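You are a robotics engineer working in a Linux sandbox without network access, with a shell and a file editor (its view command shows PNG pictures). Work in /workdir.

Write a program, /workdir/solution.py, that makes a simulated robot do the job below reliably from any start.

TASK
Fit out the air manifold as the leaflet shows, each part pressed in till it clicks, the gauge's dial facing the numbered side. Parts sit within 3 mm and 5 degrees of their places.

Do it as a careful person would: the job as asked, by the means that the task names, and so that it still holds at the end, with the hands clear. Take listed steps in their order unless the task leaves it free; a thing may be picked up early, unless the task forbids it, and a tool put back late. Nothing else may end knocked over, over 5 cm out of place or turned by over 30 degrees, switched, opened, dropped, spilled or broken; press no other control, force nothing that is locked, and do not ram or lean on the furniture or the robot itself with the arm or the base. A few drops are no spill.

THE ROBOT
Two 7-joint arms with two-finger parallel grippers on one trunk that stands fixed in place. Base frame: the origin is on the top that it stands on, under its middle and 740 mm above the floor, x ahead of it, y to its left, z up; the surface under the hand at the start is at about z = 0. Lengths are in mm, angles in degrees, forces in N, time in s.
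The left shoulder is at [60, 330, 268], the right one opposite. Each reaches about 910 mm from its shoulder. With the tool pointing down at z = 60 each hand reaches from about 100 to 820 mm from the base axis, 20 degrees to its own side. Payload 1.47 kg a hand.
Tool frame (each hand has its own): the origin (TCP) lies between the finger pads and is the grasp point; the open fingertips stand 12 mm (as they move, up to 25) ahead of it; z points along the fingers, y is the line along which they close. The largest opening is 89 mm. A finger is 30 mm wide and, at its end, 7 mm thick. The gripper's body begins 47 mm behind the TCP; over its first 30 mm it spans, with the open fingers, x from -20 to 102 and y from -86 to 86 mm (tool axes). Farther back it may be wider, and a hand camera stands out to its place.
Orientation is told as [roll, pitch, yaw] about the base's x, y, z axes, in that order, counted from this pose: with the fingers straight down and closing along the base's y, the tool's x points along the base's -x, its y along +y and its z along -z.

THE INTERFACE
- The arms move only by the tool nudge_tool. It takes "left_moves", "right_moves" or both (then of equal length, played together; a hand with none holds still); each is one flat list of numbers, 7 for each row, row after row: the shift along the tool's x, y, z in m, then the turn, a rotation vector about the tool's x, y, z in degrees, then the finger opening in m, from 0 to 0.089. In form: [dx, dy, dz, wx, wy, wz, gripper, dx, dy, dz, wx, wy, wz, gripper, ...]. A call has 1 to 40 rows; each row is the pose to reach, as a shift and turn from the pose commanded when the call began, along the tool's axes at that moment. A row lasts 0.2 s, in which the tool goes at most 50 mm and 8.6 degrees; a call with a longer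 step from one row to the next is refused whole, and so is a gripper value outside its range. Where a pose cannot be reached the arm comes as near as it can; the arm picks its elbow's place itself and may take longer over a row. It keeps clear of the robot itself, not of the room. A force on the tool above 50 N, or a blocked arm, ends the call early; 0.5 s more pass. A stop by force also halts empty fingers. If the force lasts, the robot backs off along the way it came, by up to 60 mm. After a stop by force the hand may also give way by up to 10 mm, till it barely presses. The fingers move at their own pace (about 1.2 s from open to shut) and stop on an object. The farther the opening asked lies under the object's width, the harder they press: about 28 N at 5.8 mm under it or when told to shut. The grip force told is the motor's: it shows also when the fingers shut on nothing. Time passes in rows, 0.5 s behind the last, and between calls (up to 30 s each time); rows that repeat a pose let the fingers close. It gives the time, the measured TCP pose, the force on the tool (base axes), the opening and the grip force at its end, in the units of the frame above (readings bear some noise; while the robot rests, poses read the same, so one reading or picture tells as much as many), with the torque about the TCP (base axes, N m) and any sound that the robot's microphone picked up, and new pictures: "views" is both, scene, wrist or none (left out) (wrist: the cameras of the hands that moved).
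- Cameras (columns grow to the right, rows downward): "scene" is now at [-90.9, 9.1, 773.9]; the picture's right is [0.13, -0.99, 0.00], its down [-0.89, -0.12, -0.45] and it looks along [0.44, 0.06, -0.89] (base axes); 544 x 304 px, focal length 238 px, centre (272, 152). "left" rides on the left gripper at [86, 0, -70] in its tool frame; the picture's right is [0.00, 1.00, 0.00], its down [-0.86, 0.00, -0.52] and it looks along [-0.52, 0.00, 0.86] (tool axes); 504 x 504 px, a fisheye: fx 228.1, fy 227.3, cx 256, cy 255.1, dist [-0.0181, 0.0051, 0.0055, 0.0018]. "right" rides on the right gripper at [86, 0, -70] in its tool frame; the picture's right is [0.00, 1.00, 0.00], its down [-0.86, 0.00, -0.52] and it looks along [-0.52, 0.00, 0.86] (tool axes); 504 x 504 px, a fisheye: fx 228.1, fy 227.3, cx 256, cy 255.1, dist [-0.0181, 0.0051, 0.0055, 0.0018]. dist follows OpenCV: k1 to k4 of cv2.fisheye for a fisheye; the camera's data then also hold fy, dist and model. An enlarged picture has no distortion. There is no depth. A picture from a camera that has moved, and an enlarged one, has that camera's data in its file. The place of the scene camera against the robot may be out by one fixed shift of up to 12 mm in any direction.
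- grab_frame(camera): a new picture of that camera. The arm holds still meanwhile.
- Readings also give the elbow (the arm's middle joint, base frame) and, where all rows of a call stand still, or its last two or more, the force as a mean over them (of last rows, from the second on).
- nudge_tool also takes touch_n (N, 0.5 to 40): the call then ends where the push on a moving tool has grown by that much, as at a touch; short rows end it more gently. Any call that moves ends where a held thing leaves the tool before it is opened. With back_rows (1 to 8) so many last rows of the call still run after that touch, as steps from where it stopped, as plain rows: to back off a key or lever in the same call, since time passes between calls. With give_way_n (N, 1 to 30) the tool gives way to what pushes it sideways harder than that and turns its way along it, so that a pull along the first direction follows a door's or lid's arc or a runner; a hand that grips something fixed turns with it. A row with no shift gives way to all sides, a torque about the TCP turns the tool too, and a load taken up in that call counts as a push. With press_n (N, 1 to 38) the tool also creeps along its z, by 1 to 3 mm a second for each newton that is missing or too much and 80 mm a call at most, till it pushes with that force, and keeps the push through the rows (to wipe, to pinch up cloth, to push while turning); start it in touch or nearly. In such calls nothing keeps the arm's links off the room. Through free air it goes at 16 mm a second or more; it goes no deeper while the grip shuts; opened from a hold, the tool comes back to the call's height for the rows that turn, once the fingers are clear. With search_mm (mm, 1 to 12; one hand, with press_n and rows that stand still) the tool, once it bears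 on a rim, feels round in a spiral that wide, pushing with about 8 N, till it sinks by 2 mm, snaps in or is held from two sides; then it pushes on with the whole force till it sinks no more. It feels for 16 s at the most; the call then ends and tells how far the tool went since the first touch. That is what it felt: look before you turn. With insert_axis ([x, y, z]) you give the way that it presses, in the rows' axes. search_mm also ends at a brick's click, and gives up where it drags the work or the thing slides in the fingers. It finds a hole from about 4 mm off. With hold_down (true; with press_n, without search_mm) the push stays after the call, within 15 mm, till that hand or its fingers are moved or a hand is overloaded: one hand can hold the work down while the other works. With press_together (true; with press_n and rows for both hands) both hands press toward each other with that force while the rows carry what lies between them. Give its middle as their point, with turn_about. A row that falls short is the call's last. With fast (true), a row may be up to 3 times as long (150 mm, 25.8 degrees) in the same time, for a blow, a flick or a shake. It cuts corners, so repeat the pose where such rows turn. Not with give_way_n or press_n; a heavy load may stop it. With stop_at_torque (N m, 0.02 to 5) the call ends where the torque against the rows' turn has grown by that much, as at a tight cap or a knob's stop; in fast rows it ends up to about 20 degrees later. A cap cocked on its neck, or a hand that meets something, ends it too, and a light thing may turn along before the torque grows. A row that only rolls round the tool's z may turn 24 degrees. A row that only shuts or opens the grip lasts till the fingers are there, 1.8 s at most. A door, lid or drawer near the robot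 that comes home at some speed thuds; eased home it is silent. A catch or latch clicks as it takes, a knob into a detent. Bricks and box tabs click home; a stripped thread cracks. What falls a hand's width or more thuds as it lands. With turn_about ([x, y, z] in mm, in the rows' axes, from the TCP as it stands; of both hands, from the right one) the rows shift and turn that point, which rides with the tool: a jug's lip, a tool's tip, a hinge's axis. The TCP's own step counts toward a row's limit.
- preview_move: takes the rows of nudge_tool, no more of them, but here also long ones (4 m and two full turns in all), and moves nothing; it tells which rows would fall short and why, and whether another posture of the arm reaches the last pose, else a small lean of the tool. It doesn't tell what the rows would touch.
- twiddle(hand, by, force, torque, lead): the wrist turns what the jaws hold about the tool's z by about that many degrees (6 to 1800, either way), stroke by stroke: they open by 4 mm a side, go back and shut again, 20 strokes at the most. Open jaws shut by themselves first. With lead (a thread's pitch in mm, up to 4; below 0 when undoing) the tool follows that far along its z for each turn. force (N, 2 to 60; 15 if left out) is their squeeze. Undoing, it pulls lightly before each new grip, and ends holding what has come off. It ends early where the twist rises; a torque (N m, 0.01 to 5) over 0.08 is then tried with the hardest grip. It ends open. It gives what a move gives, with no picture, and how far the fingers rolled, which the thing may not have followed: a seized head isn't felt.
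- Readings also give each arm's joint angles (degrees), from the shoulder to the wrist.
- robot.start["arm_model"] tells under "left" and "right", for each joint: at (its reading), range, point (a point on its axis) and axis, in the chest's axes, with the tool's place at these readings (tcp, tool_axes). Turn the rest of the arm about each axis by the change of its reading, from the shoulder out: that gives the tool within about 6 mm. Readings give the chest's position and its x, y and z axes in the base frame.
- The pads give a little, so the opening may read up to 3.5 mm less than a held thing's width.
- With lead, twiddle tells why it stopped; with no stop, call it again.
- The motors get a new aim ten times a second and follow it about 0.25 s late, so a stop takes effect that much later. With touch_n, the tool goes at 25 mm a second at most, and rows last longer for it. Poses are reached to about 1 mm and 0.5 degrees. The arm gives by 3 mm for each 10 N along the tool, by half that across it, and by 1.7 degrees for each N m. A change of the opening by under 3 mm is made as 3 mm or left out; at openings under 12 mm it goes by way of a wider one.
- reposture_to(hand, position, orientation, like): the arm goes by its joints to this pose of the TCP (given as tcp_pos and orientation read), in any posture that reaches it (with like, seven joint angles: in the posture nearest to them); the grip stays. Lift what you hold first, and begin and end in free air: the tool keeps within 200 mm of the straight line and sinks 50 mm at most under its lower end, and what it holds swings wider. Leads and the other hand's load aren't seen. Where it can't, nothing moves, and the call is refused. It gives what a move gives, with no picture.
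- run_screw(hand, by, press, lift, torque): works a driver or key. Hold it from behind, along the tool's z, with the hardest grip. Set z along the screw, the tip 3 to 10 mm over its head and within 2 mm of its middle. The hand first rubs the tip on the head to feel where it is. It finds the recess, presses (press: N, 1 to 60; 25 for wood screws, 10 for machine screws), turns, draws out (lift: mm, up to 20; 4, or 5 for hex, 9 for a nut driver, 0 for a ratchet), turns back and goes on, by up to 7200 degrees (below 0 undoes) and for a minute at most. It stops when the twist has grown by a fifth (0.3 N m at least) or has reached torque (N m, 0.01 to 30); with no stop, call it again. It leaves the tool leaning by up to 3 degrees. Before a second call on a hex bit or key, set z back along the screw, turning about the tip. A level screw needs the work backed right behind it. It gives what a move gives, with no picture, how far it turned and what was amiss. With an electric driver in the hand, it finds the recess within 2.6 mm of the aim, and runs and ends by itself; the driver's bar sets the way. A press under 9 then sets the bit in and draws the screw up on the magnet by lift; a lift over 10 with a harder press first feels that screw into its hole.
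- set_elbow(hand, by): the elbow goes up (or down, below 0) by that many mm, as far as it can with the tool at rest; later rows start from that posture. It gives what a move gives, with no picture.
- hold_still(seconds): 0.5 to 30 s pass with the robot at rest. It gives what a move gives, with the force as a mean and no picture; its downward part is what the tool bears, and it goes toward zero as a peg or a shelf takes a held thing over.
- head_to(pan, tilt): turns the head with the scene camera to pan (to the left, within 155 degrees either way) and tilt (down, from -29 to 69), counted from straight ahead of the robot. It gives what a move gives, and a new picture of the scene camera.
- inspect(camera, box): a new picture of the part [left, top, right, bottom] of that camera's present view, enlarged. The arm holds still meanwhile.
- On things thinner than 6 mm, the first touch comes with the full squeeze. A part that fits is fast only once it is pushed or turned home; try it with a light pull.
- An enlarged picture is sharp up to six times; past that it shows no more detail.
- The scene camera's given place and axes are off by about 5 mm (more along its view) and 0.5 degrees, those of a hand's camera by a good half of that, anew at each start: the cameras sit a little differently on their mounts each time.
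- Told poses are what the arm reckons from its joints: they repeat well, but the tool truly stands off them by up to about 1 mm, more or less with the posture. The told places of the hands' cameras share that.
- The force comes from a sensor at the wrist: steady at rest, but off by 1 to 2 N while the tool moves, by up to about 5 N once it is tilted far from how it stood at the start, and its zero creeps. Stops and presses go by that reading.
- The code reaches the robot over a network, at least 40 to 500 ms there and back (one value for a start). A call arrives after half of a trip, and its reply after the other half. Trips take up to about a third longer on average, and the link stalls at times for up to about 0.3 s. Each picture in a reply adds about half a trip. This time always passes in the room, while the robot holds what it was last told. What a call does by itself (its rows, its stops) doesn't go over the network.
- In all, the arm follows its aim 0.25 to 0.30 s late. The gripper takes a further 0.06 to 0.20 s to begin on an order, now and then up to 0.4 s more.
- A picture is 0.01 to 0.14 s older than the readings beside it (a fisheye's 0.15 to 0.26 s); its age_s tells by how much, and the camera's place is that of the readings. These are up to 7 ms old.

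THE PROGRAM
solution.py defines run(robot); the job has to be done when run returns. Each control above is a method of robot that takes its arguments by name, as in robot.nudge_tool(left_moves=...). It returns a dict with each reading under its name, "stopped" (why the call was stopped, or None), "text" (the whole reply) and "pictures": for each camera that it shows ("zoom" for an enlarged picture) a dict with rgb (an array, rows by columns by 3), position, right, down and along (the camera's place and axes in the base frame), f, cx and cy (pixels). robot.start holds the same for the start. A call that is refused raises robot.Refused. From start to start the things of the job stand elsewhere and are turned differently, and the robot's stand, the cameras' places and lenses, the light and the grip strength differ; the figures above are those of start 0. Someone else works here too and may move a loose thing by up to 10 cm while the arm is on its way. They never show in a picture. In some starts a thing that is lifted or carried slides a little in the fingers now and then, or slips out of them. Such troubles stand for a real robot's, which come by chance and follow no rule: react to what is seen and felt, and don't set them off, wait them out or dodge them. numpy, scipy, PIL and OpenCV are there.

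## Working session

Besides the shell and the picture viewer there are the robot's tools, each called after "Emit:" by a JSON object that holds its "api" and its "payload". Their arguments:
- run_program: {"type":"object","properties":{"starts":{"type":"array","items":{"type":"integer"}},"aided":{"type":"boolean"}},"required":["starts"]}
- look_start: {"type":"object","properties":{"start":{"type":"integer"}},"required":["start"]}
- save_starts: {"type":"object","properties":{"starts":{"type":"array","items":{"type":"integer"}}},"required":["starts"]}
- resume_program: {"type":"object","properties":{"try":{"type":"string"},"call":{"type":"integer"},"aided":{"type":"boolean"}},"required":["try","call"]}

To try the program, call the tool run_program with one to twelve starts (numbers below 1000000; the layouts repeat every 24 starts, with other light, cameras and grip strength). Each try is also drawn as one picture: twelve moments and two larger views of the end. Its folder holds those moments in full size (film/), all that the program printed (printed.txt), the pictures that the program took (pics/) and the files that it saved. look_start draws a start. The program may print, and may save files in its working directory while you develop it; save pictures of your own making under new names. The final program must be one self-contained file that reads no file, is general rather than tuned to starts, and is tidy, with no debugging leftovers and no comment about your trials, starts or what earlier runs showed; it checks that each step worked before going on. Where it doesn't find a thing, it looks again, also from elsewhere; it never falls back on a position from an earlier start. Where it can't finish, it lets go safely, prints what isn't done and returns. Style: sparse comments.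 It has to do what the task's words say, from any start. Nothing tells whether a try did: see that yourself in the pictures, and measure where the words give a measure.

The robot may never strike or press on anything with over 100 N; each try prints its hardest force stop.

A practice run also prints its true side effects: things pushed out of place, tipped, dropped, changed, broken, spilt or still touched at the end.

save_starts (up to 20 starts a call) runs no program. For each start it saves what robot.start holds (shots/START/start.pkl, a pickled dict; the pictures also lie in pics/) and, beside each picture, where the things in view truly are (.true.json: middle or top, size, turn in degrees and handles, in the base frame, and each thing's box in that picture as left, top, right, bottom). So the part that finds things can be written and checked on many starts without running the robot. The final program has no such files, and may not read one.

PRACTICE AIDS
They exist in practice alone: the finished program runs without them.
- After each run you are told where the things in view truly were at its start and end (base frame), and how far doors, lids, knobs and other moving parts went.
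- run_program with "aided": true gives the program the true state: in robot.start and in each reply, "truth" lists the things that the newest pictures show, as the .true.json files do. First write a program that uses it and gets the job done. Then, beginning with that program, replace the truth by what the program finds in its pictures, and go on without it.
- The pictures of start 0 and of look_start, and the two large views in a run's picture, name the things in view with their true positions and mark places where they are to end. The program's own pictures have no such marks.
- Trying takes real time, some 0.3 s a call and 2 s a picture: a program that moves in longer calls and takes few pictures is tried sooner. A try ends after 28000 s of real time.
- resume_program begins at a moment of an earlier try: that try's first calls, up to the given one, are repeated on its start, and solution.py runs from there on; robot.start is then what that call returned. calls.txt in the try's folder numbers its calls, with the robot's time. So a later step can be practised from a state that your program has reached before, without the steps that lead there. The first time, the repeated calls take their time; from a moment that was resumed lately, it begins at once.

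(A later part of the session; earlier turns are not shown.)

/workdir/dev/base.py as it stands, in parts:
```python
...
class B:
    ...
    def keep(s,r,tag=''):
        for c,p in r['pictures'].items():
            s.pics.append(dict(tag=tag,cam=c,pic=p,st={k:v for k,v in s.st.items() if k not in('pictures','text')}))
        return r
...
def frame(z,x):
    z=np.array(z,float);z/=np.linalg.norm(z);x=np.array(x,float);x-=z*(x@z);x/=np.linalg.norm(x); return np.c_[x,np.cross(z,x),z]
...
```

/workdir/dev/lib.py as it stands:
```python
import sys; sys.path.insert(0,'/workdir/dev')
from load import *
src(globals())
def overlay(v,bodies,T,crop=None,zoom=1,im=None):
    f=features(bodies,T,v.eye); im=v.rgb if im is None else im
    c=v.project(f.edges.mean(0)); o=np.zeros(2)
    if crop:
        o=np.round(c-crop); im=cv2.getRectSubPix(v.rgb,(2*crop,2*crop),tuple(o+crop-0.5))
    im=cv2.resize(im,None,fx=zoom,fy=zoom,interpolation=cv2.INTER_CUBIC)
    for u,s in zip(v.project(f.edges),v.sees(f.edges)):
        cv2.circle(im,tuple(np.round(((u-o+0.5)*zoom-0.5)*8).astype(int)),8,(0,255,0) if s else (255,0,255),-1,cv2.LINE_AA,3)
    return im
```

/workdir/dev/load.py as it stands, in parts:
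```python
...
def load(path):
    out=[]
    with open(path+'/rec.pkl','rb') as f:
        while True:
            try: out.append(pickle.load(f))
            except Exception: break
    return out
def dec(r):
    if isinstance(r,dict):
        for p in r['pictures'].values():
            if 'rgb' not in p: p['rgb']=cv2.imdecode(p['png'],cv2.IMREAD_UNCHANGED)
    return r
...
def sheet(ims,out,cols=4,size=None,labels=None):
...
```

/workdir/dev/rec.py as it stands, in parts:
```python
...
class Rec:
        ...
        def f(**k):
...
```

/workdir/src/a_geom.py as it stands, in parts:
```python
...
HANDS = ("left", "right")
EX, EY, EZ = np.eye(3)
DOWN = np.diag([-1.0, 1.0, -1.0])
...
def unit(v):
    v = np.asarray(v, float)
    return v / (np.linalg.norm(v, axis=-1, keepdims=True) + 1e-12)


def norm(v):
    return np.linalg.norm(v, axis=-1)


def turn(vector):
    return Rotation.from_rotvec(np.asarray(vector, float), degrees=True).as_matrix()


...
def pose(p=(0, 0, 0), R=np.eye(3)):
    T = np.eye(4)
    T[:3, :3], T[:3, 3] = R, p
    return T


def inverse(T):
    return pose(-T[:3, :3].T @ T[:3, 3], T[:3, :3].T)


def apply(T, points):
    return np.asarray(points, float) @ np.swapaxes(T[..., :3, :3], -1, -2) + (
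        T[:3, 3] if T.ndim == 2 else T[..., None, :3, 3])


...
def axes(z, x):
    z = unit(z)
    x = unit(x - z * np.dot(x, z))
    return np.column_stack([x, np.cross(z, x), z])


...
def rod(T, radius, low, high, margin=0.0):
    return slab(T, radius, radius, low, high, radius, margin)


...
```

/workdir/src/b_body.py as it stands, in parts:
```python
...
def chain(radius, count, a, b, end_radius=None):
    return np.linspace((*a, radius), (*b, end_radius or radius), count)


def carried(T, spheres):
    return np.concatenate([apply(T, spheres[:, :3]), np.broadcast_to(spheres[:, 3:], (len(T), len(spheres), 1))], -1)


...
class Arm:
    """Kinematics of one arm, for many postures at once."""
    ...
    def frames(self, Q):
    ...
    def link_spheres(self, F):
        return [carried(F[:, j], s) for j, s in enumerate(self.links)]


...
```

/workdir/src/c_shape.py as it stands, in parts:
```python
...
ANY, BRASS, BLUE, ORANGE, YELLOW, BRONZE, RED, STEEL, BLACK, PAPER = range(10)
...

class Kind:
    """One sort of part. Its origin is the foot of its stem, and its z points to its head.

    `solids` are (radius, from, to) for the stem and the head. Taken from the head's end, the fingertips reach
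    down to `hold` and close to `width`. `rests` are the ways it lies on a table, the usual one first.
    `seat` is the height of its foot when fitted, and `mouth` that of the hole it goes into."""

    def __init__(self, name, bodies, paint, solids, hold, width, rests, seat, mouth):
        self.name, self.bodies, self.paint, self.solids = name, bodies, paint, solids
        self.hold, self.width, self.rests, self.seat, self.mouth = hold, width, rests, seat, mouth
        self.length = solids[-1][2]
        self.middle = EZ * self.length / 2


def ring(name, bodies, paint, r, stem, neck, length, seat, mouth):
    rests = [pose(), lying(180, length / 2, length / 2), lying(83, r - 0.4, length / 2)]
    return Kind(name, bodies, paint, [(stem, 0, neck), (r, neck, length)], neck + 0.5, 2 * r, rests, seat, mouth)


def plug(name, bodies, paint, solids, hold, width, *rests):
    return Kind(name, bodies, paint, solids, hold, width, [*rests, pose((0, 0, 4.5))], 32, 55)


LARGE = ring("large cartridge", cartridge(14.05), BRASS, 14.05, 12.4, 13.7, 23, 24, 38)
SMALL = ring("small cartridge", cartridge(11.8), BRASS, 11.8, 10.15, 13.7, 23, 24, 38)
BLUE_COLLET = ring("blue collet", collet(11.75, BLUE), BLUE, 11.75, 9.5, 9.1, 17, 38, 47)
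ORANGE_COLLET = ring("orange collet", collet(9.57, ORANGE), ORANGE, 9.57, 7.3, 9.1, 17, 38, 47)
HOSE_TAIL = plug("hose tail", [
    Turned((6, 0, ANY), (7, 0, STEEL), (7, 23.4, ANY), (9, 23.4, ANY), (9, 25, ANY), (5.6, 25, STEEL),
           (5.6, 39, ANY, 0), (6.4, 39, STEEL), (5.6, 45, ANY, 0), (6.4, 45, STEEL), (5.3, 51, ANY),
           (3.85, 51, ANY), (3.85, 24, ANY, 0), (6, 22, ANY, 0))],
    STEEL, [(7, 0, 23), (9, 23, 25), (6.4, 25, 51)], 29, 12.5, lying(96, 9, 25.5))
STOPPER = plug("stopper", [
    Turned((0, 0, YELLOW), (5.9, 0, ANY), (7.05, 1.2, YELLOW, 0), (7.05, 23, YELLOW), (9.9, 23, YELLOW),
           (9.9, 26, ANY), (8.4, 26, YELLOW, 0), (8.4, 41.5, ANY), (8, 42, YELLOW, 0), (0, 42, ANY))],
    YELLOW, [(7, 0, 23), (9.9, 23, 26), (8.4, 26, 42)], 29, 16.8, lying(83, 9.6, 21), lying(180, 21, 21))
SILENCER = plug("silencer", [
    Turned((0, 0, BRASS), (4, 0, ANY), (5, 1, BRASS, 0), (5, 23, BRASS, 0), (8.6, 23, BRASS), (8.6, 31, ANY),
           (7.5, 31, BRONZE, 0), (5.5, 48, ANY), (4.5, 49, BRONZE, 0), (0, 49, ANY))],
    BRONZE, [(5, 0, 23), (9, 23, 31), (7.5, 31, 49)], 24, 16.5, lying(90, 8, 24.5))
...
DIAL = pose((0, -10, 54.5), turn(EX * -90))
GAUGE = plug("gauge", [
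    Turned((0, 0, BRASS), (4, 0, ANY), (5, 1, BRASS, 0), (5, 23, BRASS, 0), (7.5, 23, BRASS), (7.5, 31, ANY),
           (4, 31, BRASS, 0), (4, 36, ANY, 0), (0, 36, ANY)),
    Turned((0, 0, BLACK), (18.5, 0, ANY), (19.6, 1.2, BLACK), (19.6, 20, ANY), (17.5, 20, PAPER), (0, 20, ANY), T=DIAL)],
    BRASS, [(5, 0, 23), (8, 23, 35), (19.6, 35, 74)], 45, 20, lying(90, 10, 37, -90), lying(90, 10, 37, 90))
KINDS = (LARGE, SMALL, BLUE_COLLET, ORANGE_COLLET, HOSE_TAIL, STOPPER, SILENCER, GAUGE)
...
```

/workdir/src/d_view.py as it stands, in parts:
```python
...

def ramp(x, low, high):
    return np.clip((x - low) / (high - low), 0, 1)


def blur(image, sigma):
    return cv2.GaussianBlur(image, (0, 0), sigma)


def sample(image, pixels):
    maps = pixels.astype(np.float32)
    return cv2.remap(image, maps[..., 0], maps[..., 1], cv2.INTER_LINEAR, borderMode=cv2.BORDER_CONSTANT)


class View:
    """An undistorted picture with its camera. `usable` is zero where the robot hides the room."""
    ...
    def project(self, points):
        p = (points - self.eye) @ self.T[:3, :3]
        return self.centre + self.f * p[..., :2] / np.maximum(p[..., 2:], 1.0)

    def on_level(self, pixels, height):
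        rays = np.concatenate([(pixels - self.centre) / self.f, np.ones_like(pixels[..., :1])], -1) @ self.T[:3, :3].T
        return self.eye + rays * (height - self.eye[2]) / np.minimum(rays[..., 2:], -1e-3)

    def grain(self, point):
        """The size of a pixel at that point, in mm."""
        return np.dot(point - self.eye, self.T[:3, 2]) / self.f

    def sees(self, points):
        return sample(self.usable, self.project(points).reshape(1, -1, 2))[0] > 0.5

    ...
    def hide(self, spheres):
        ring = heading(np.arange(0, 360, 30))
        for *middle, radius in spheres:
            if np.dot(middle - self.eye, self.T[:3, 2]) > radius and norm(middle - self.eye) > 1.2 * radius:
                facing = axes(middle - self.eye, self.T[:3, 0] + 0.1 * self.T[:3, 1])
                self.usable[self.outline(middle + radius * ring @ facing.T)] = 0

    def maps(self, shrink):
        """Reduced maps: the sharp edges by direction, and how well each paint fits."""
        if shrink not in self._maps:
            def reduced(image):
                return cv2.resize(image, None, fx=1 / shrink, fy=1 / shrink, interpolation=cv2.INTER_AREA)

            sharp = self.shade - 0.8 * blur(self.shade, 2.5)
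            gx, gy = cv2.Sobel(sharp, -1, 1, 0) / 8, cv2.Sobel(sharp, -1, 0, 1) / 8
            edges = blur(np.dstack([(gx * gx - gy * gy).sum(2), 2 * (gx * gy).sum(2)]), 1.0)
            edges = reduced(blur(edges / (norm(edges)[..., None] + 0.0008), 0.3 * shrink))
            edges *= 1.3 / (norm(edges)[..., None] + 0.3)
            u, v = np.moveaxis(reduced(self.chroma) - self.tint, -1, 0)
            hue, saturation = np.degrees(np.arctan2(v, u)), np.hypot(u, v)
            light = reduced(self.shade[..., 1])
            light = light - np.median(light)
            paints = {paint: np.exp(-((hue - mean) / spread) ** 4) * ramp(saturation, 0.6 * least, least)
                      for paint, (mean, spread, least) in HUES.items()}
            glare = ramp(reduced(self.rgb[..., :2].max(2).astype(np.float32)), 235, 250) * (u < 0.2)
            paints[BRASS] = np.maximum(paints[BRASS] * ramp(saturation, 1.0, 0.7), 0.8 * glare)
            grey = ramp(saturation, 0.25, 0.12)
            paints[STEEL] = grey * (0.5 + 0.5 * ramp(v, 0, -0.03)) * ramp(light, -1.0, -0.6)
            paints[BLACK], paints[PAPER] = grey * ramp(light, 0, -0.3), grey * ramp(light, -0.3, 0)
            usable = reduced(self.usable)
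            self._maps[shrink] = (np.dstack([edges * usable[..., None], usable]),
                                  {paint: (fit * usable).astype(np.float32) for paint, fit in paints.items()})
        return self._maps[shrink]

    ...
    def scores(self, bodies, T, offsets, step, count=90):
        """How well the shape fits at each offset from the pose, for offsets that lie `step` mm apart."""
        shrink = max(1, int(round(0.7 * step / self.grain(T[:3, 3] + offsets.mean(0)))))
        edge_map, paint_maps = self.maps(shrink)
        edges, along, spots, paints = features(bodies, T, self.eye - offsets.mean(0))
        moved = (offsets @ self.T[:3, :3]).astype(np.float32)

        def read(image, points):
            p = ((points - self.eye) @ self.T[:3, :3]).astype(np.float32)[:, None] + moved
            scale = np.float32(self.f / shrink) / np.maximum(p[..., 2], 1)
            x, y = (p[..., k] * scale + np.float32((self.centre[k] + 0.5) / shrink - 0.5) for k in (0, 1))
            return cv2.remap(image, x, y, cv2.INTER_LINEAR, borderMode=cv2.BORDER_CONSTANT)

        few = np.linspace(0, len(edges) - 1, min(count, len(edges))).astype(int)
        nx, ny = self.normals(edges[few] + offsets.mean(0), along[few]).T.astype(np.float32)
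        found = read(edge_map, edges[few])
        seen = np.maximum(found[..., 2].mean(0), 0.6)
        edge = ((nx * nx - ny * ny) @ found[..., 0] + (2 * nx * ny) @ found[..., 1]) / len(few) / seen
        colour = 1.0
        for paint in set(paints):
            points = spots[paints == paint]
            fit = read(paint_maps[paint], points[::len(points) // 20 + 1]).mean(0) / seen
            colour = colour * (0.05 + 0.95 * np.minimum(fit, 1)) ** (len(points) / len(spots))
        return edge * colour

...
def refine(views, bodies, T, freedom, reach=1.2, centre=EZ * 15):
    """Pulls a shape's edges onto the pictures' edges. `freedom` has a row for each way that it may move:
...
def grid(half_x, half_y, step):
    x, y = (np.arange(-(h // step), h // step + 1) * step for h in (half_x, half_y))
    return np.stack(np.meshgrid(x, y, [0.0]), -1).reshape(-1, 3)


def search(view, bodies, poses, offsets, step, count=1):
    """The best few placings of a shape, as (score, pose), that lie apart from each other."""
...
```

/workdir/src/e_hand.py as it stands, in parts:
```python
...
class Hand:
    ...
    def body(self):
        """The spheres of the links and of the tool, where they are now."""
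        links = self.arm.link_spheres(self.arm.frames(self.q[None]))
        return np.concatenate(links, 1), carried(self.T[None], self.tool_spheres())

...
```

View /tmp/a.png

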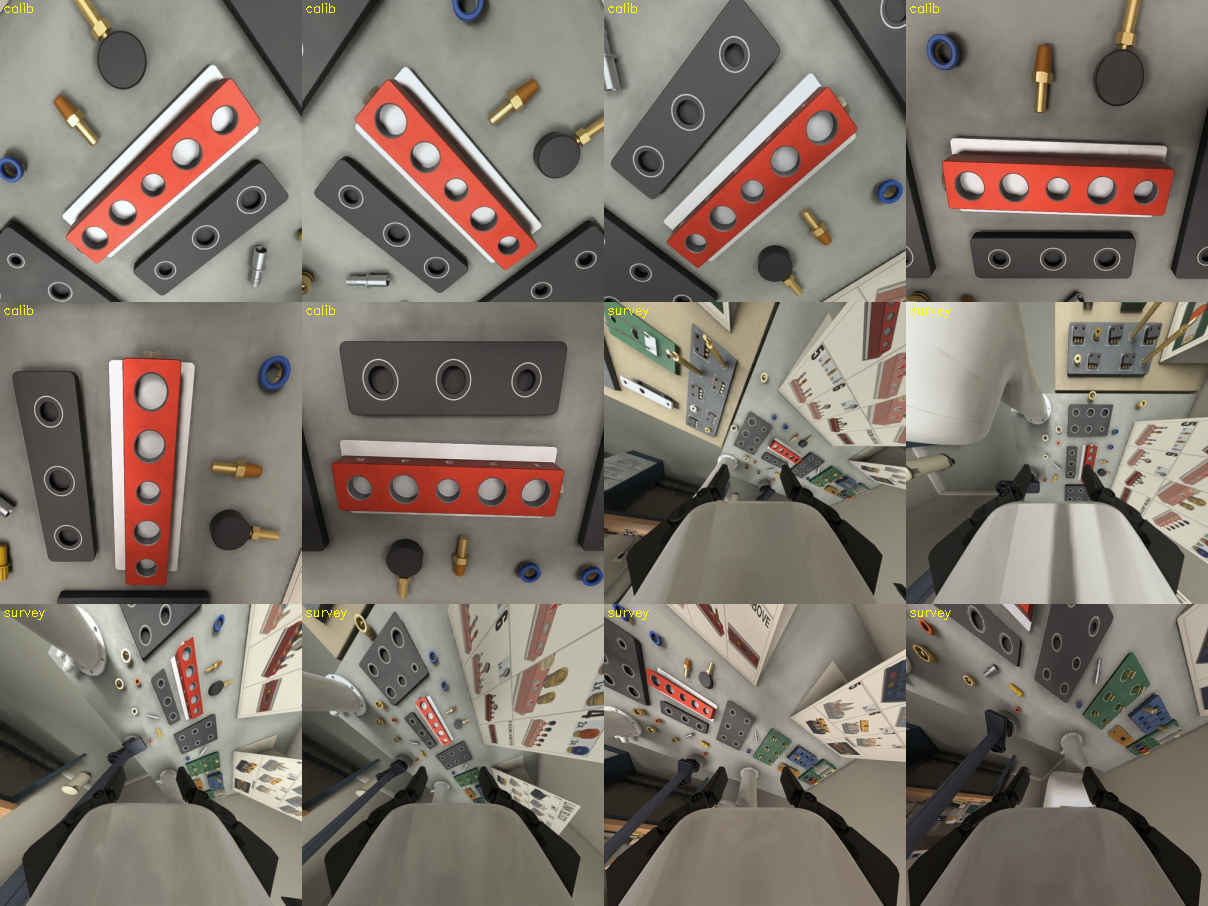

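```bash
cd /workdir && cat > /tmp/st.py <<'E'
exec(open('/workdir/dev/lib.py').read())
import time
def toolT(r,h): return pose(r[h+'_tcp_pos'],Rotation.from_euler('xyz',r[h+'_orientation'],degrees=True).as_matrix()@DOWN)
def stereo(a,b,size=560,f=230.):
    R=axes(-EZ,b.eye-a.eye); base=b.eye-a.eye
    x=unit(base); z=unit(np.array([0.25,0,-1.])); z=unit(z-x*(z@x)); R=np.column_stack([x,np.cross(z,x),z])
    rays=np.dstack([*(np.mgrid[:size,:size][::-1]-size/2)/f,np.ones((size,size))])@R.T
    ims=[];ok=[]
    for v in (a,b):
        px=v.project(v.eye+100*rays); g=v.shade.mean(2); g=sample(g,px)
        g=blur(g,0.8)-blur(g,4); ims.append(np.clip(128+g*400,0,255).astype('u1')); ok.append(cv2.erode(sample(v.usable,px),np.ones((15,15)))>0.9)
    m=cv2.StereoSGBM_create(minDisparity=20,numDisparities=64,blockSize=7,P1=200,P2=800,disp12MaxDiff=1,uniquenessRatio=25,speckleWindowSize=30,speckleRange=1)
    pad=lambda i:np.pad(i,((0,0),(84,0)),constant_values=128)
    d=m.compute(pad(ims[0]),pad(ims[1]))[:,84:]/16.
    tex=blur(np.abs(cv2.Sobel(ims[0].astype('f4'),-1,1,0))/8,1.5)
    good=(d>20)&ok[0]&(tex>8)
    u=np.clip(np.arange(size)-d,0,size-1).astype(int); good&=np.take_along_axis(ok[1],u,1)
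    other=np.take_along_axis(ims[1],u,1).astype('f4')-128; own=ims[0].astype('f4')-128
    good&=blur(own*other,3)>0.85*np.sqrt(blur(own*own,3)*blur(other*other,3))
    return a.eye+rays[good]*(f*norm(base)/d[good])[:,None],ims[0]
out=[]
for i in map(int,sys.argv[1:]):
    L=load(f'runs/016_start{i}'); st={}; V=[]; S=L[0][2]
    arms={h:Arm(S['arm_model'][h],pose(S['chest position'])) for h in HANDS} if not out else arms
    for n,k,r,tag in L:
        if isinstance(r,dict): st.update(r)
        if n=='inspect' and tag=='relief':
            v=View(dec(r)['pictures']['zoom']); h=k['camera']
            for hh in HANDS:
                v.hide(np.concatenate(arms[hh].link_spheres(arms[hh].frames(np.array([st[hh+'_joint angles']]))),1)[0])
            v.usable[300:]=0; V.append(v)
    t=time.time(); P=np.vstack([stereo(a,b)[0] for a,b in zip(V[::2],V[1::2])]); print(len(P),time.time()-t)
    H=np.full((200,320),-50.); ij=((P[:,:2]+(100,600))/5).astype(int); ok=(ij>=0).all(1)&(ij<(200,320)).all(1)&(P[:,2]>-30)
    np.maximum.at(H,tuple(ij[ok].T),P[ok,2])
    im=cv2.applyColorMap(np.clip((H+30)/300*255,0,255).astype('u1'),cv2.COLORMAP_TURBO)[...,::-1].copy(); im[H<-40]=255
    out.append(cv2.resize(im[::-1,::-1],None,fx=2.5,fy=2.5,interpolation=cv2.INTER_NEAREST))
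sheet(out,'/tmp/a.png',2)
E
python3 /tmp/st.py 0 5 7 11
```

```text
126888 0.2993485927581787
130092 0.2998979091644287
136497 0.288893461227417
122403 0.2891566753387451
```

View /tmp/a.png

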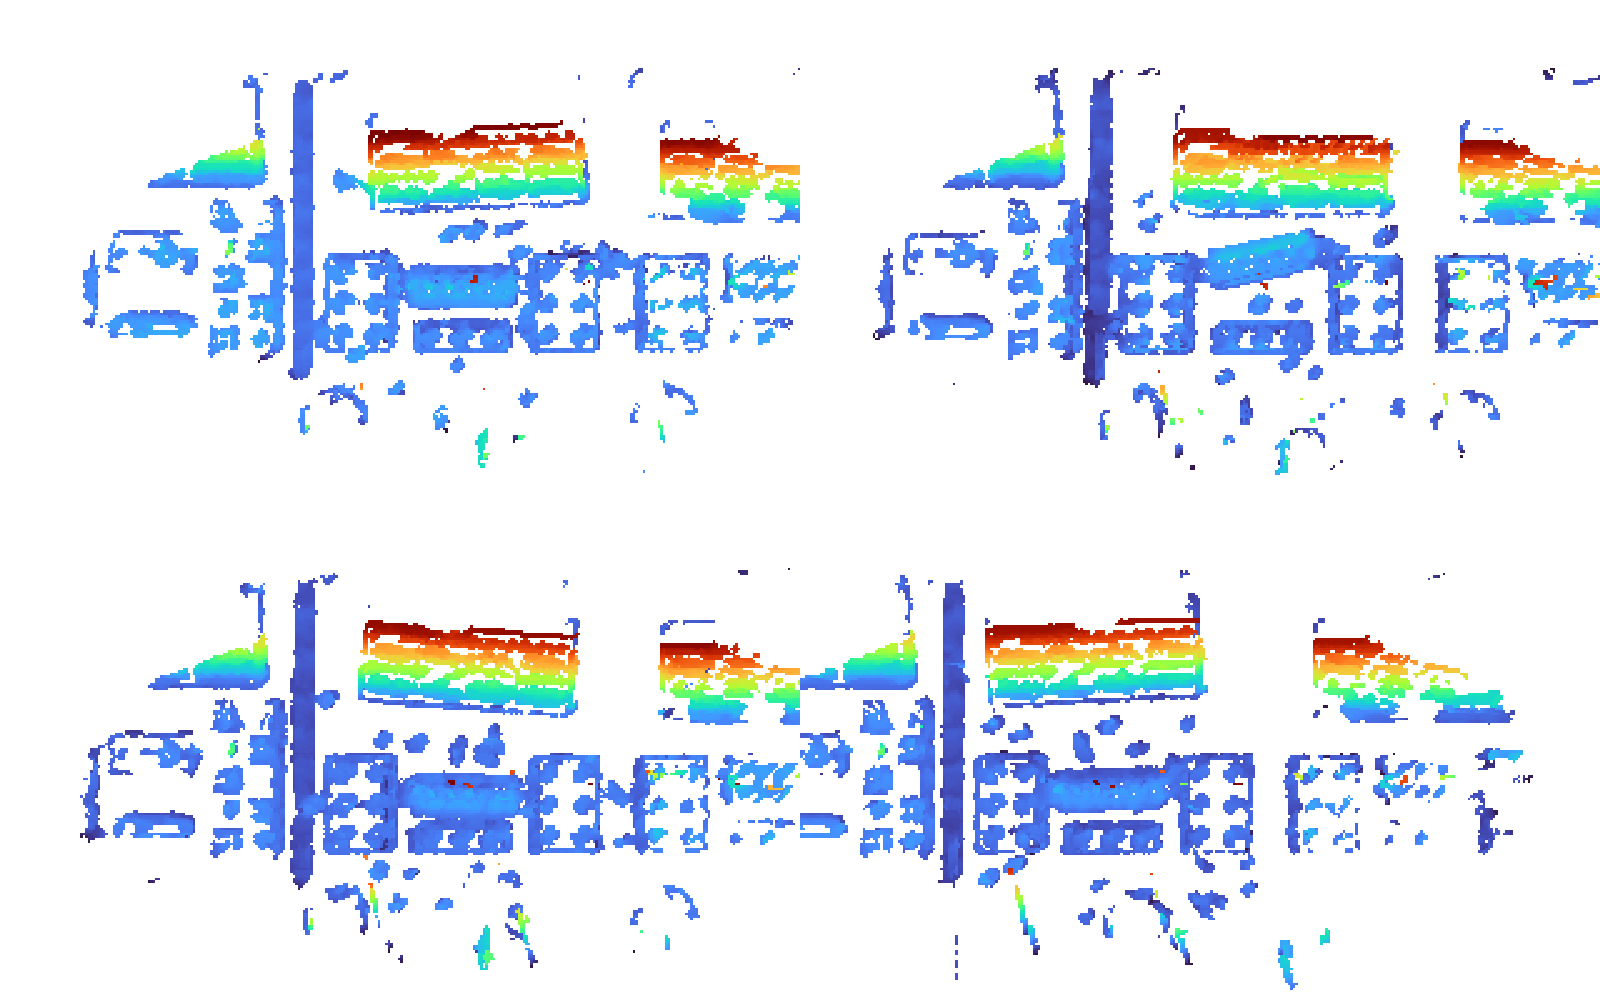

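```bash
cd /workdir && python3 - <<'E'
s=open('src/c_shape.py').read()
a=s.index('class Kind:'); b=s.index('def ring(')
s=s[:a]+'''class Kind:
    """One sort of part. Its origin is the foot of its stem, and its z points to its head.

    `solids` are (radius, from, to), the stem first. Taken from the head's end, the fingertips reach down to
    `hold` and close to `width`. `rests` are the ways it may lie on a table, the usual one first.
    `seat` is the height of its foot when fitted, and `mouth` that of the hole it goes into."""

    def __init__(self, name, bodies, paint, solids, hold, width, rests, seat, mouth):
        self.name, self.bodies, self.paint, self.solids = name, bodies, paint, solids
        self.hold, self.width, self.rests, self.seat, self.mouth = hold, width, rests, seat, mouth
        self.neck, self.length = solids[0][2], solids[-1][2]
        self.middle = EZ * self.length / 2
        self.skin = np.vstack([apply(body.T, np.vstack([body.rims[0], body.spots[:, :3]])) for body in bodies])

    def boxes(self, T):
        boxes = [rod(T, *solid) for solid in self.solids]
        return boxes[:-1] + [rod(T @ DIAL, 19.6, 0, 20)] if self is GAUGE else boxes


class Part:
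    """A part seen on the table, or held: then `T` is its pose in the tool frame."""

    def __init__(self, kind, T, score=1.0):
        self.kind, self.T, self.score = kind, T, score
        self.spoiled = []

    def middle(self):
        return apply(self.T, self.kind.middle)

    def spheres(self):
        along = [chain(r, 3, (0, 0, low + min(r, (high - low) / 2)), (0, 0, high - min(r, (high - low) / 2)))
                 for r, low, high in self.kind.solids]
        return carried(self.T[None], np.vstack(along))[0]


'''+s[b:]
s=s.replace("[*rests, pose((0, 0, 4.5))]","[*rests, pose()]")
open('src/c_shape.py','w').write(s)
E
cat > src/d_wfind.py <<'E'


# ---------------------------------------------------------------- finding things

# Heights that a part may rest on: the table, the bottom of a kit board's hole, a kit board.
LEVELS = (0.0, 4.5, 16.0)


def headings(kind, rest, step):
    """The rest pose turned all ways that look different."""
    alike = abs(rest[2, 2]) > 0.99 and kind is not GAUGE
    return [pose(R=turn(EZ * yaw)) @ rest for yaw in ([0] if alike else np.arange(0, 360, step))]


def promising(view, paint, area, step, tile=50):
    """Tiles of the places on the table that show both the paint and sharp edges."""
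    shrink = max(1, int(round(2 / view.grain(area.mean(0)))))
    edges, paints = view.maps(shrink)
    pixels = (view.project(area + 10 * EZ)[:, None] + 0.5) / shrink - 0.5
    colour, busy = (np.concatenate([sample(blur(image, 3.5), some)[:, 0] for some in np.array_split(pixels, 8)])
                    for image in (paints[paint], norm(edges[..., :2])))
    area = area[(colour > (0.35 if paint == STEEL else 0.1)) & (busy > 0.2)]
    tiles = np.round(area[:, :2] / tile) @ (1, 1000)
    return [area[tiles == t] for t in np.unique(tiles) if (tiles == t).sum() * step ** 2 > 30]


def fit(views, kind, found, freedom):
    """Refines each placing and returns the best as a part."""
    fits = [refine(views, kind.bodies, T, np.diag(freedom), centre=kind.middle) for _, T in found]
    T, score = max(fits, key=lambda f: f[1])
    return Part(kind, T, score)


def spot(view, kind, middle, half, thorough):
    """Whatever looks like this kind of part on the table around a place; `thorough` tries all ways it may lie."""
    step = float(np.clip(2 * view.grain(middle), 1.2, 2.0))
    parts = []
    for tile in promising(view, kind.paint, grid(half, half, step) + middle * (1, 1, 0), step):
        for rest in kind.rests[:None if thorough else 1]:
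            offsets = np.vstack([tile + level * EZ for level in LEVELS[::2 if thorough else 3]])
            found = search(view, kind.bodies, headings(kind, rest, 6 * step), offsets, step, 6)
            found = [(score, T) for score, T in found if score > 0.15]
            while found:
                first = found[0][1]
                same = [norm(apply(T, kind.middle) - apply(first, kind.middle)) < 12 for _, T in found]
                part = fit([view], kind, [f for f, s in zip(found, same) if s][:3], (3, 3, 1, 3, 3, 6))
                part.coarse = found[0][0]
                part.fine = part.score
                parts.append(part)
                found = [f for f, s in zip(found, same) if not s]
    return parts
E
cat > /tmp/f1.py <<'E'
exec(open('/workdir/dev/lib.py').read())
import time
def toolT(r,h): return pose(r[h+'_tcp_pos'],Rotation.from_euler('xyz',r[h+'_orientation'],degrees=True).as_matrix()@DOWN)
cal=pickle.load(open('/tmp/cal.pkl','rb'))
NM={'large':LARGE,'small':SMALL,'blue ':BLUE_COLLET,'orang':ORANGE_COLLET,'push-':HOSE_TAIL,'yello':STOPPER,'sinte':SILENCER,'black':GAUGE}
for run in sys.argv[1:]:
    L=load(run); st={}; truth=[(NM[t['name'][:5]],np.array(t['centre'])) for t in L[0][2]['truth'] if t['name'][:5] in NM]
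    parts=[]; tt={k:0 for k in KINDS}
    for n,k,r,tag in L:
        if isinstance(r,dict): st.update(r)
        if n=='inspect' and tag.startswith('survey'):
            h=k['camera']; Tt=toolT(st,h); v=View(dec(r)['pictures']['zoom'],Tt@cal[run,h]@inverse(Tt))
            for kind in KINDS:
                t=time.time(); parts+=spot(v,kind,v.on_level(v.centre,0),220,False); tt[kind]+=time.time()-t
    print(run,[round(x,1) for x in tt.values()])
    for kind in KINDS:
        P=sorted([p for p in parts if p.kind is kind],key=lambda p:-p.coarse*p.fine); keep=[]
        for p in P:
            if all(norm(p.middle()-q.middle())>15 for q in keep): keep.append(p)
        def lab(p):
            d=[(norm((c-p.middle())[:2]),k) for k,c in truth]; d,k=min(d,key=lambda a:a[0])
            return ('T%.0f'%d if k is kind else k.name[:3]) if d<12 else 'x(%d,%d)'%tuple(p.middle()[:2])
        print('  ',kind.name[:8],sum(k is kind for k,c in truth),' '.join('%s:%.2f/%.2f'%(lab(p),p.coarse,p.fine) for p in keep[:6]))
E
(python3 /tmp/f1.py runs/014_start0 runs/015_start1 > /tmp/o1 & python3 /tmp/f1.py runs/015_start5 runs/015_start3 > /tmp/o2; wait; cat /tmp/o1 /tmp/o2)
```

```text
runs/014_start0 [3.2, 2.0, 0.5, 0.3, 54.7, 0.4, 0.3, 11.7]
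   large ca 3 T1:0.91/0.78 T3:0.70/0.78 T1:0.68/0.71 sma:0.76/0.56 sma:0.61/0.58 x(216,480):0.58/0.46
   small ca 2 T0:0.85/0.80 T0:0.74/0.80 lar:0.86/0.61 lar:0.70/0.61 lar:0.69/0.60 x(216,483):0.68/0.50
   blue col 3 T2:0.82/0.77 T2:0.78/0.72 T2:0.67/0.77
   orange c 2 T1:0.85/0.71 T2:0.51/0.73
   hose tai 2 T4:0.56/0.59 x(354,150):0.30/0.60 x(243,-158):0.36/0.50 x(241,-173):0.32/0.55 x(221,-91):0.37/0.47 x(218,5):0.33/0.52
   stopper 1 T2:0.35/0.81 x(409,-128):0.24/0.45
   silencer 1 T1:0.37/0.79
   gauge 1 T1:0.65/0.77 x(469,536):0.30/0.44 x(202,548):0.28/0.41 x(207,288):0.26/0.34 x(201,302):0.26/0.33 x(580,532):0.18/0.40
runs/015_start1 [4.6, 3.5, 0.5, 0.3, 53.2, 0.7, 0.3, 13.8]
   large ca 3 T1:0.78/0.82 T0:0.85/0.75 T2:0.66/0.81 sma:0.65/0.53 sma:0.61/0.53 x(221,578):0.52/0.56
   small ca 2 T1:0.86/0.73 T0:0.83/0.72 lar:0.88/0.62 lar:0.82/0.61 lar:0.62/0.67 x(216,580):0.70/0.52
   blue col 3 T2:0.95/0.76 T1:0.94/0.76 T1:0.91/0.68
   orange c 2 T0:0.93/0.73 T2:0.87/0.75
   hose tai 2 x(108,353):0.42/0.46 x(371,414):0.36/0.50 x(231,-73):0.33/0.51 x(216,244):0.35/0.48 x(218,-57):0.34/0.49 T5:0.28/0.59
   stopper 1 T4:0.52/0.76 x(289,-131):0.19/0.50 x(254,-114):0.15/0.42
   silencer 1 x(368,360):0.19/0.52 T7:0.15/0.52
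   gauge 1 T1:0.71/0.78 x(467,636):0.31/0.42 sil:0.25/0.43 x(237,316):0.29/0.35 x(340,-237):0.28/0.35 x(371,-243):0.23/0.39
runs/015_start5 [2.8, 1.6, 0.9, 0.4, 58.6, 0.2, 0.3, 10.7]
   large ca 3 T2:0.81/0.76 T2:0.85/0.70 T2:0.73/0.77 sma:0.76/0.52 sma:0.57/0.53 x(216,477):0.59/0.51
   small ca 2 T2:0.83/0.71 T2:0.75/0.73 lar:0.80/0.63 lar:0.72/0.61 lar:0.73/0.60 x(215,480):0.67/0.49
   blue col 3 T1:0.97/0.79 T1:0.95/0.77 T2:0.91/0.68
   orange c 2 T1:0.87/0.75 T0:0.64/0.75
   hose tai 2 T1:0.26/0.69 x(402,467):0.28/0.63 x(368,311):0.36/0.47 x(404,482):0.38/0.44 x(385,473):0.33/0.51 x(232,-174):0.33/0.51
   stopper 1 T1:0.39/0.76
   silencer 1 T2:0.39/0.79
   gauge 1 T0:0.62/0.71 x(386,-30):0.48/0.56 x(481,550):0.30/0.40 x(467,534):0.27/0.44 x(368,339):0.30/0.38 x(199,541):0.22/0.43
runs/015_start3 [3.0, 1.8, 0.5, 0.3, 43.3, 0.4, 0.6, 8.7]
   large ca 3 T1:0.86/0.70 T1:0.77/0.73 T2:0.73/0.78 sma:0.74/0.57 sma:0.61/0.54 x(214,483):0.51/0.48
   small ca 2 T2:0.84/0.74 T2:0.74/0.69 lar:0.82/0.61 lar:0.73/0.58 lar:0.73/0.58 x(216,482):0.61/0.49
   blue col 3 T1:0.95/0.73 T1:0.93/0.74 T1:0.70/0.65
   orange c 2 T1:0.73/0.75 T0:0.67/0.61
   hose tai 2 x(394,466):0.32/0.59 x(364,-22):0.34/0.55 x(262,474):0.38/0.46 T6:0.33/0.51 x(232,-178):0.36/0.46 x(377,130):0.30/0.55
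   stopper 1 T1:0.64/0.79 x(111,-39):0.22/0.40
   silencer 1 T1:0.36/0.62
   gauge 1 T0:0.79/0.68 x(226,339):0.34/0.33 x(462,524):0.28/0.36 x(473,478):0.23/0.30 x(224,481):0.20/0.33 x(238,-390):0.15/0.35
```

```bash
cd /workdir && cat > /tmp/f2.py <<'E'
exec(open('/workdir/dev/lib.py').read())
def toolT(r,h): return pose(r[h+'_tcp_pos'],Rotation.from_euler('xyz',r[h+'_orientation'],degrees=True).as_matrix()@DOWN)
cal=pickle.load(open('/tmp/cal.pkl','rb')); out=[];out2=[]
for run in ['runs/014_start0']+[f'runs/015_start{i}' for i in (1,2,3,5,6,8)]:
    L=load(run); st={}; truth=[np.array(t['centre']) for t in L[0][2]['truth'] if t['name'][:5]=='push-']
    for n,k,r,tag in L:
        if isinstance(r,dict): st.update(r)
        if n=='inspect' and tag.startswith('survey'):
            h=k['camera']; Tt=toolT(st,h); v=View(dec(r)['pictures']['zoom'],Tt@cal[run,h]@inverse(Tt))
            for c in truth:
                u=v.project(c)
                if norm((c-v.eye)[:2])<200 and u[1]<300:
                    im=cv2.getRectSubPix(v.rgb,(64,64),tuple(u)); ch=blur(v.chroma,1.2)-v.tint
                    m=np.dstack([cv2.getRectSubPix(np.ascontiguousarray(ch[...,j]),(64,64),tuple(u)) for j in (0,1,1)])
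                    out.append(np.vstack([im,np.clip(128+m*1200,0,255).astype('u1')]))
sheet(out,'/tmp/a.png',9,2.6)
E
python3 /tmp/f2.py
```

```text
(no output)
```

View /tmp/a.png

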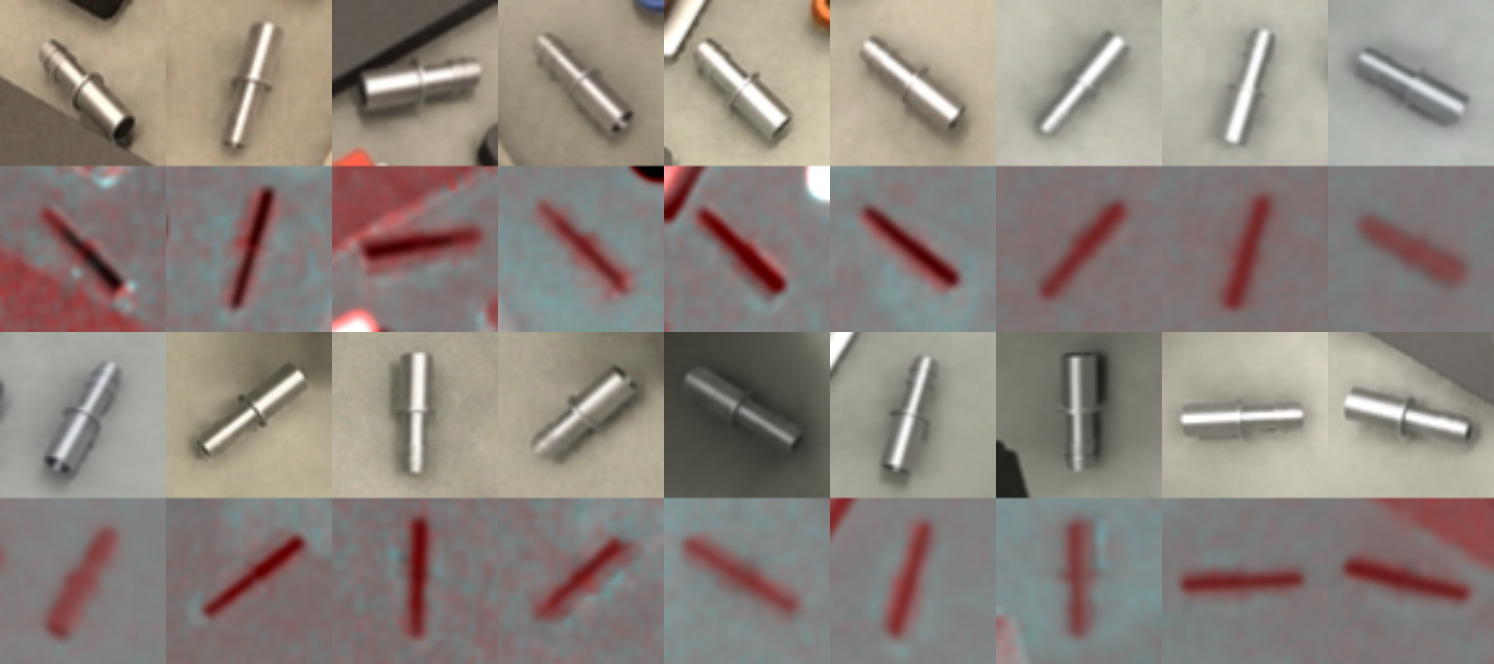

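```bash
cd /workdir && python3 - <<'E'
s=open('src/d_view.py').read()
s=s.replace('''            paints[STEEL] = grey * (0.5 + 0.5 * ramp(v, 0, -0.03)) * ramp(light, -1.0, -0.6)
''','''            streak = cv2.morphologyEx(blur(np.clip(-v, 0, 0.08), 1.0), cv2.MORPH_TOPHAT, DISC)
            brighter = ramp(light - cv2.medianBlur(light, 5) + blur(light, 2) - blur(light, 8), -0.5, -0.2)
            paints[STEEL] = grey * (0.3 + 0.7 * ramp(streak, 0.012, 0.03) * brighter)
''')
s=s.replace('''

def ramp(''','''DISC = cv2.getStructuringElement(cv2.MORPH_ELLIPSE, (17, 17))


def ramp(''')
s=s.replace("light - cv2.medianBlur(light, 5) + blur(light, 2) - blur(light, 8)","light - blur(light, 8)")
open('src/d_view.py','w').write(s)
s=open('src/d_wfind.py').read()
s=s.replace("shrink = max(1, int(round(2 / view.grain(area.mean(0)))))","shrink = view.shrink(area.mean(0), step)")
s=s.replace("(0.35 if paint == STEEL else 0.1)","(0.55 if paint == STEEL else 0.12)").replace("blur(image, 3.5)","blur(image, 4)")
s=s.replace("if score > 0.15]","if score > 0.08]")
open('src/d_wfind.py','w').write(s)
s=open('src/d_view.py').read()
s=s.replace("shrink = max(1, int(round(0.7 * step / self.grain(T[:3, 3] + offsets.mean(0)))))","shrink = self.shrink(T[:3, 3] + offsets.mean(0), step)")
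s=s.replace('''    def sees(self''','''    def shrink(self, point, step):
        return max(1, int(round(0.7 * step / self.grain(point))))

    def sees(self''')
open('src/d_view.py','w').write(s)
E
sed -i 's/for kind in KINDS:/for kind in (HOSE_TAIL,):/' /tmp/f1.py
(python3 /tmp/f1.py runs/014_start0 runs/015_start1 runs/015_start2 runs/015_start8 > /tmp/o1 & python3 /tmp/f1.py runs/015_start5 runs/015_start3 runs/015_start6 > /tmp/o2; wait; cat /tmp/o1 /tmp/o2)
```

```text
runs/014_start0 [0, 0, 0, 0, 17.8, 0, 0, 0]
   hose tai 2 T4:0.51/0.59 x(357,-7):0.24/0.66 x(357,29):0.22/0.63 x(352,155):0.27/0.50 x(353,121):0.23/0.59 x(243,-166):0.27/0.47
runs/015_start1 [0, 0, 0, 0, 16.8, 0, 0, 0]
   hose tai 2 x(108,353):0.42/0.46 x(297,256):0.31/0.51 x(356,254):0.25/0.54 x(355,97):0.23/0.60 T6:0.21/0.61 x(113,331):0.35/0.35
runs/015_start2 [0, 0, 0, 0, 10.8, 0, 0, 0]
   hose tai 2 x(105,357):0.41/0.43 x(303,218):0.34/0.49 x(367,62):0.27/0.59 x(367,218):0.24/0.53 x(367,95):0.21/0.58 x(110,333):0.32/0.36
runs/015_start8 [0, 0, 0, 0, 7.3, 0, 0, 0]
   hose tai 2 x(348,152):0.29/0.59 T1:0.25/0.65 x(346,49):0.23/0.60 x(348,110):0.23/0.60 x(346,33):0.23/0.59 x(347,-4):0.26/0.49
runs/015_start5 [0, 0, 0, 0, 24.0, 0, 0, 0]
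   hose tai 2 T1:0.25/0.69 x(372,-3):0.27/0.53 x(396,163):0.26/0.53 x(216,146):0.24/0.52 x(214,15):0.27/0.45 x(362,321):0.24/0.49
runs/015_start3 [0, 0, 0, 0, 7.0, 0, 0, 0]
   hose tai 2 T2:0.30/0.54 x(362,-22):0.29/0.55 x(377,130):0.29/0.55 x(373,94):0.20/0.58 x(377,114):0.20/0.56 x(370,29):0.18/0.55
runs/015_start6 [0, 0, 0, 0, 9.3, 0, 0, 0]
   hose tai 2 T1:0.33/0.64 T1:0.31/0.52 x(290,213):0.31/0.50 x(294,363):0.28/0.51 x(350,204):0.27/0.49 x(355,361):0.26/0.50
```

```bash
cd /workdir && cat > /tmp/f3.py <<'E'
exec(open('/workdir/dev/lib.py').read())
def toolT(r,h): return pose(r[h+'_tcp_pos'],Rotation.from_euler('xyz',r[h+'_orientation'],degrees=True).as_matrix()@DOWN)
cal=pickle.load(open('/tmp/cal.pkl','rb')); out=[];lab=[]
for run in ['runs/014_start0']+[f'runs/015_start{i}' for i in (1,2,3,5,6,8)]:
    L=load(run); st={}; truth=[np.array(t['centre']) for t in L[0][2]['truth'] if t['name'][:5]=='push-']
    for n,k,r,tag in L:
        if isinstance(r,dict): st.update(r)
        if n=='inspect' and tag.startswith('survey'):
            h=k['camera']; Tt=toolT(st,h); v=View(dec(r)['pictures']['zoom'],Tt@cal[run,h]@inverse(Tt))
            for c in truth:
                u=v.project(c)
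                if norm((c-v.eye)[:2])<200 and u[1]<300:
                    P=spot(v,HOSE_TAIL,c*1.,14,False); p=max(P,key=lambda p:p.coarse*p.fine) if P else None
                    e,pm=v.maps(1); im=cv2.getRectSubPix(v.rgb,(64,64),tuple(u))
                    if p: im=overlay(v,HOSE_TAIL.bodies,p.T,32,2.6)[:166,:166]
                    else: im=cv2.resize(im,(166,166))
                    m=np.dstack([cv2.getRectSubPix(np.ascontiguousarray(a),(64,64),tuple(u)) for a in (pm[STEEL],pm[STEEL],norm(e[...,:2]))])
                    out.append(np.vstack([im,cv2.resize(np.clip(m*255,0,255).astype('u1'),(166,166))])); lab.append('%s %.2f %.2f'%(run[-1],p.coarse,p.fine) if p else 'none')
sheet(out,'/tmp/a.png',9,1,lab)
E
python3 /tmp/f3.py
```

```text
(no output)
```

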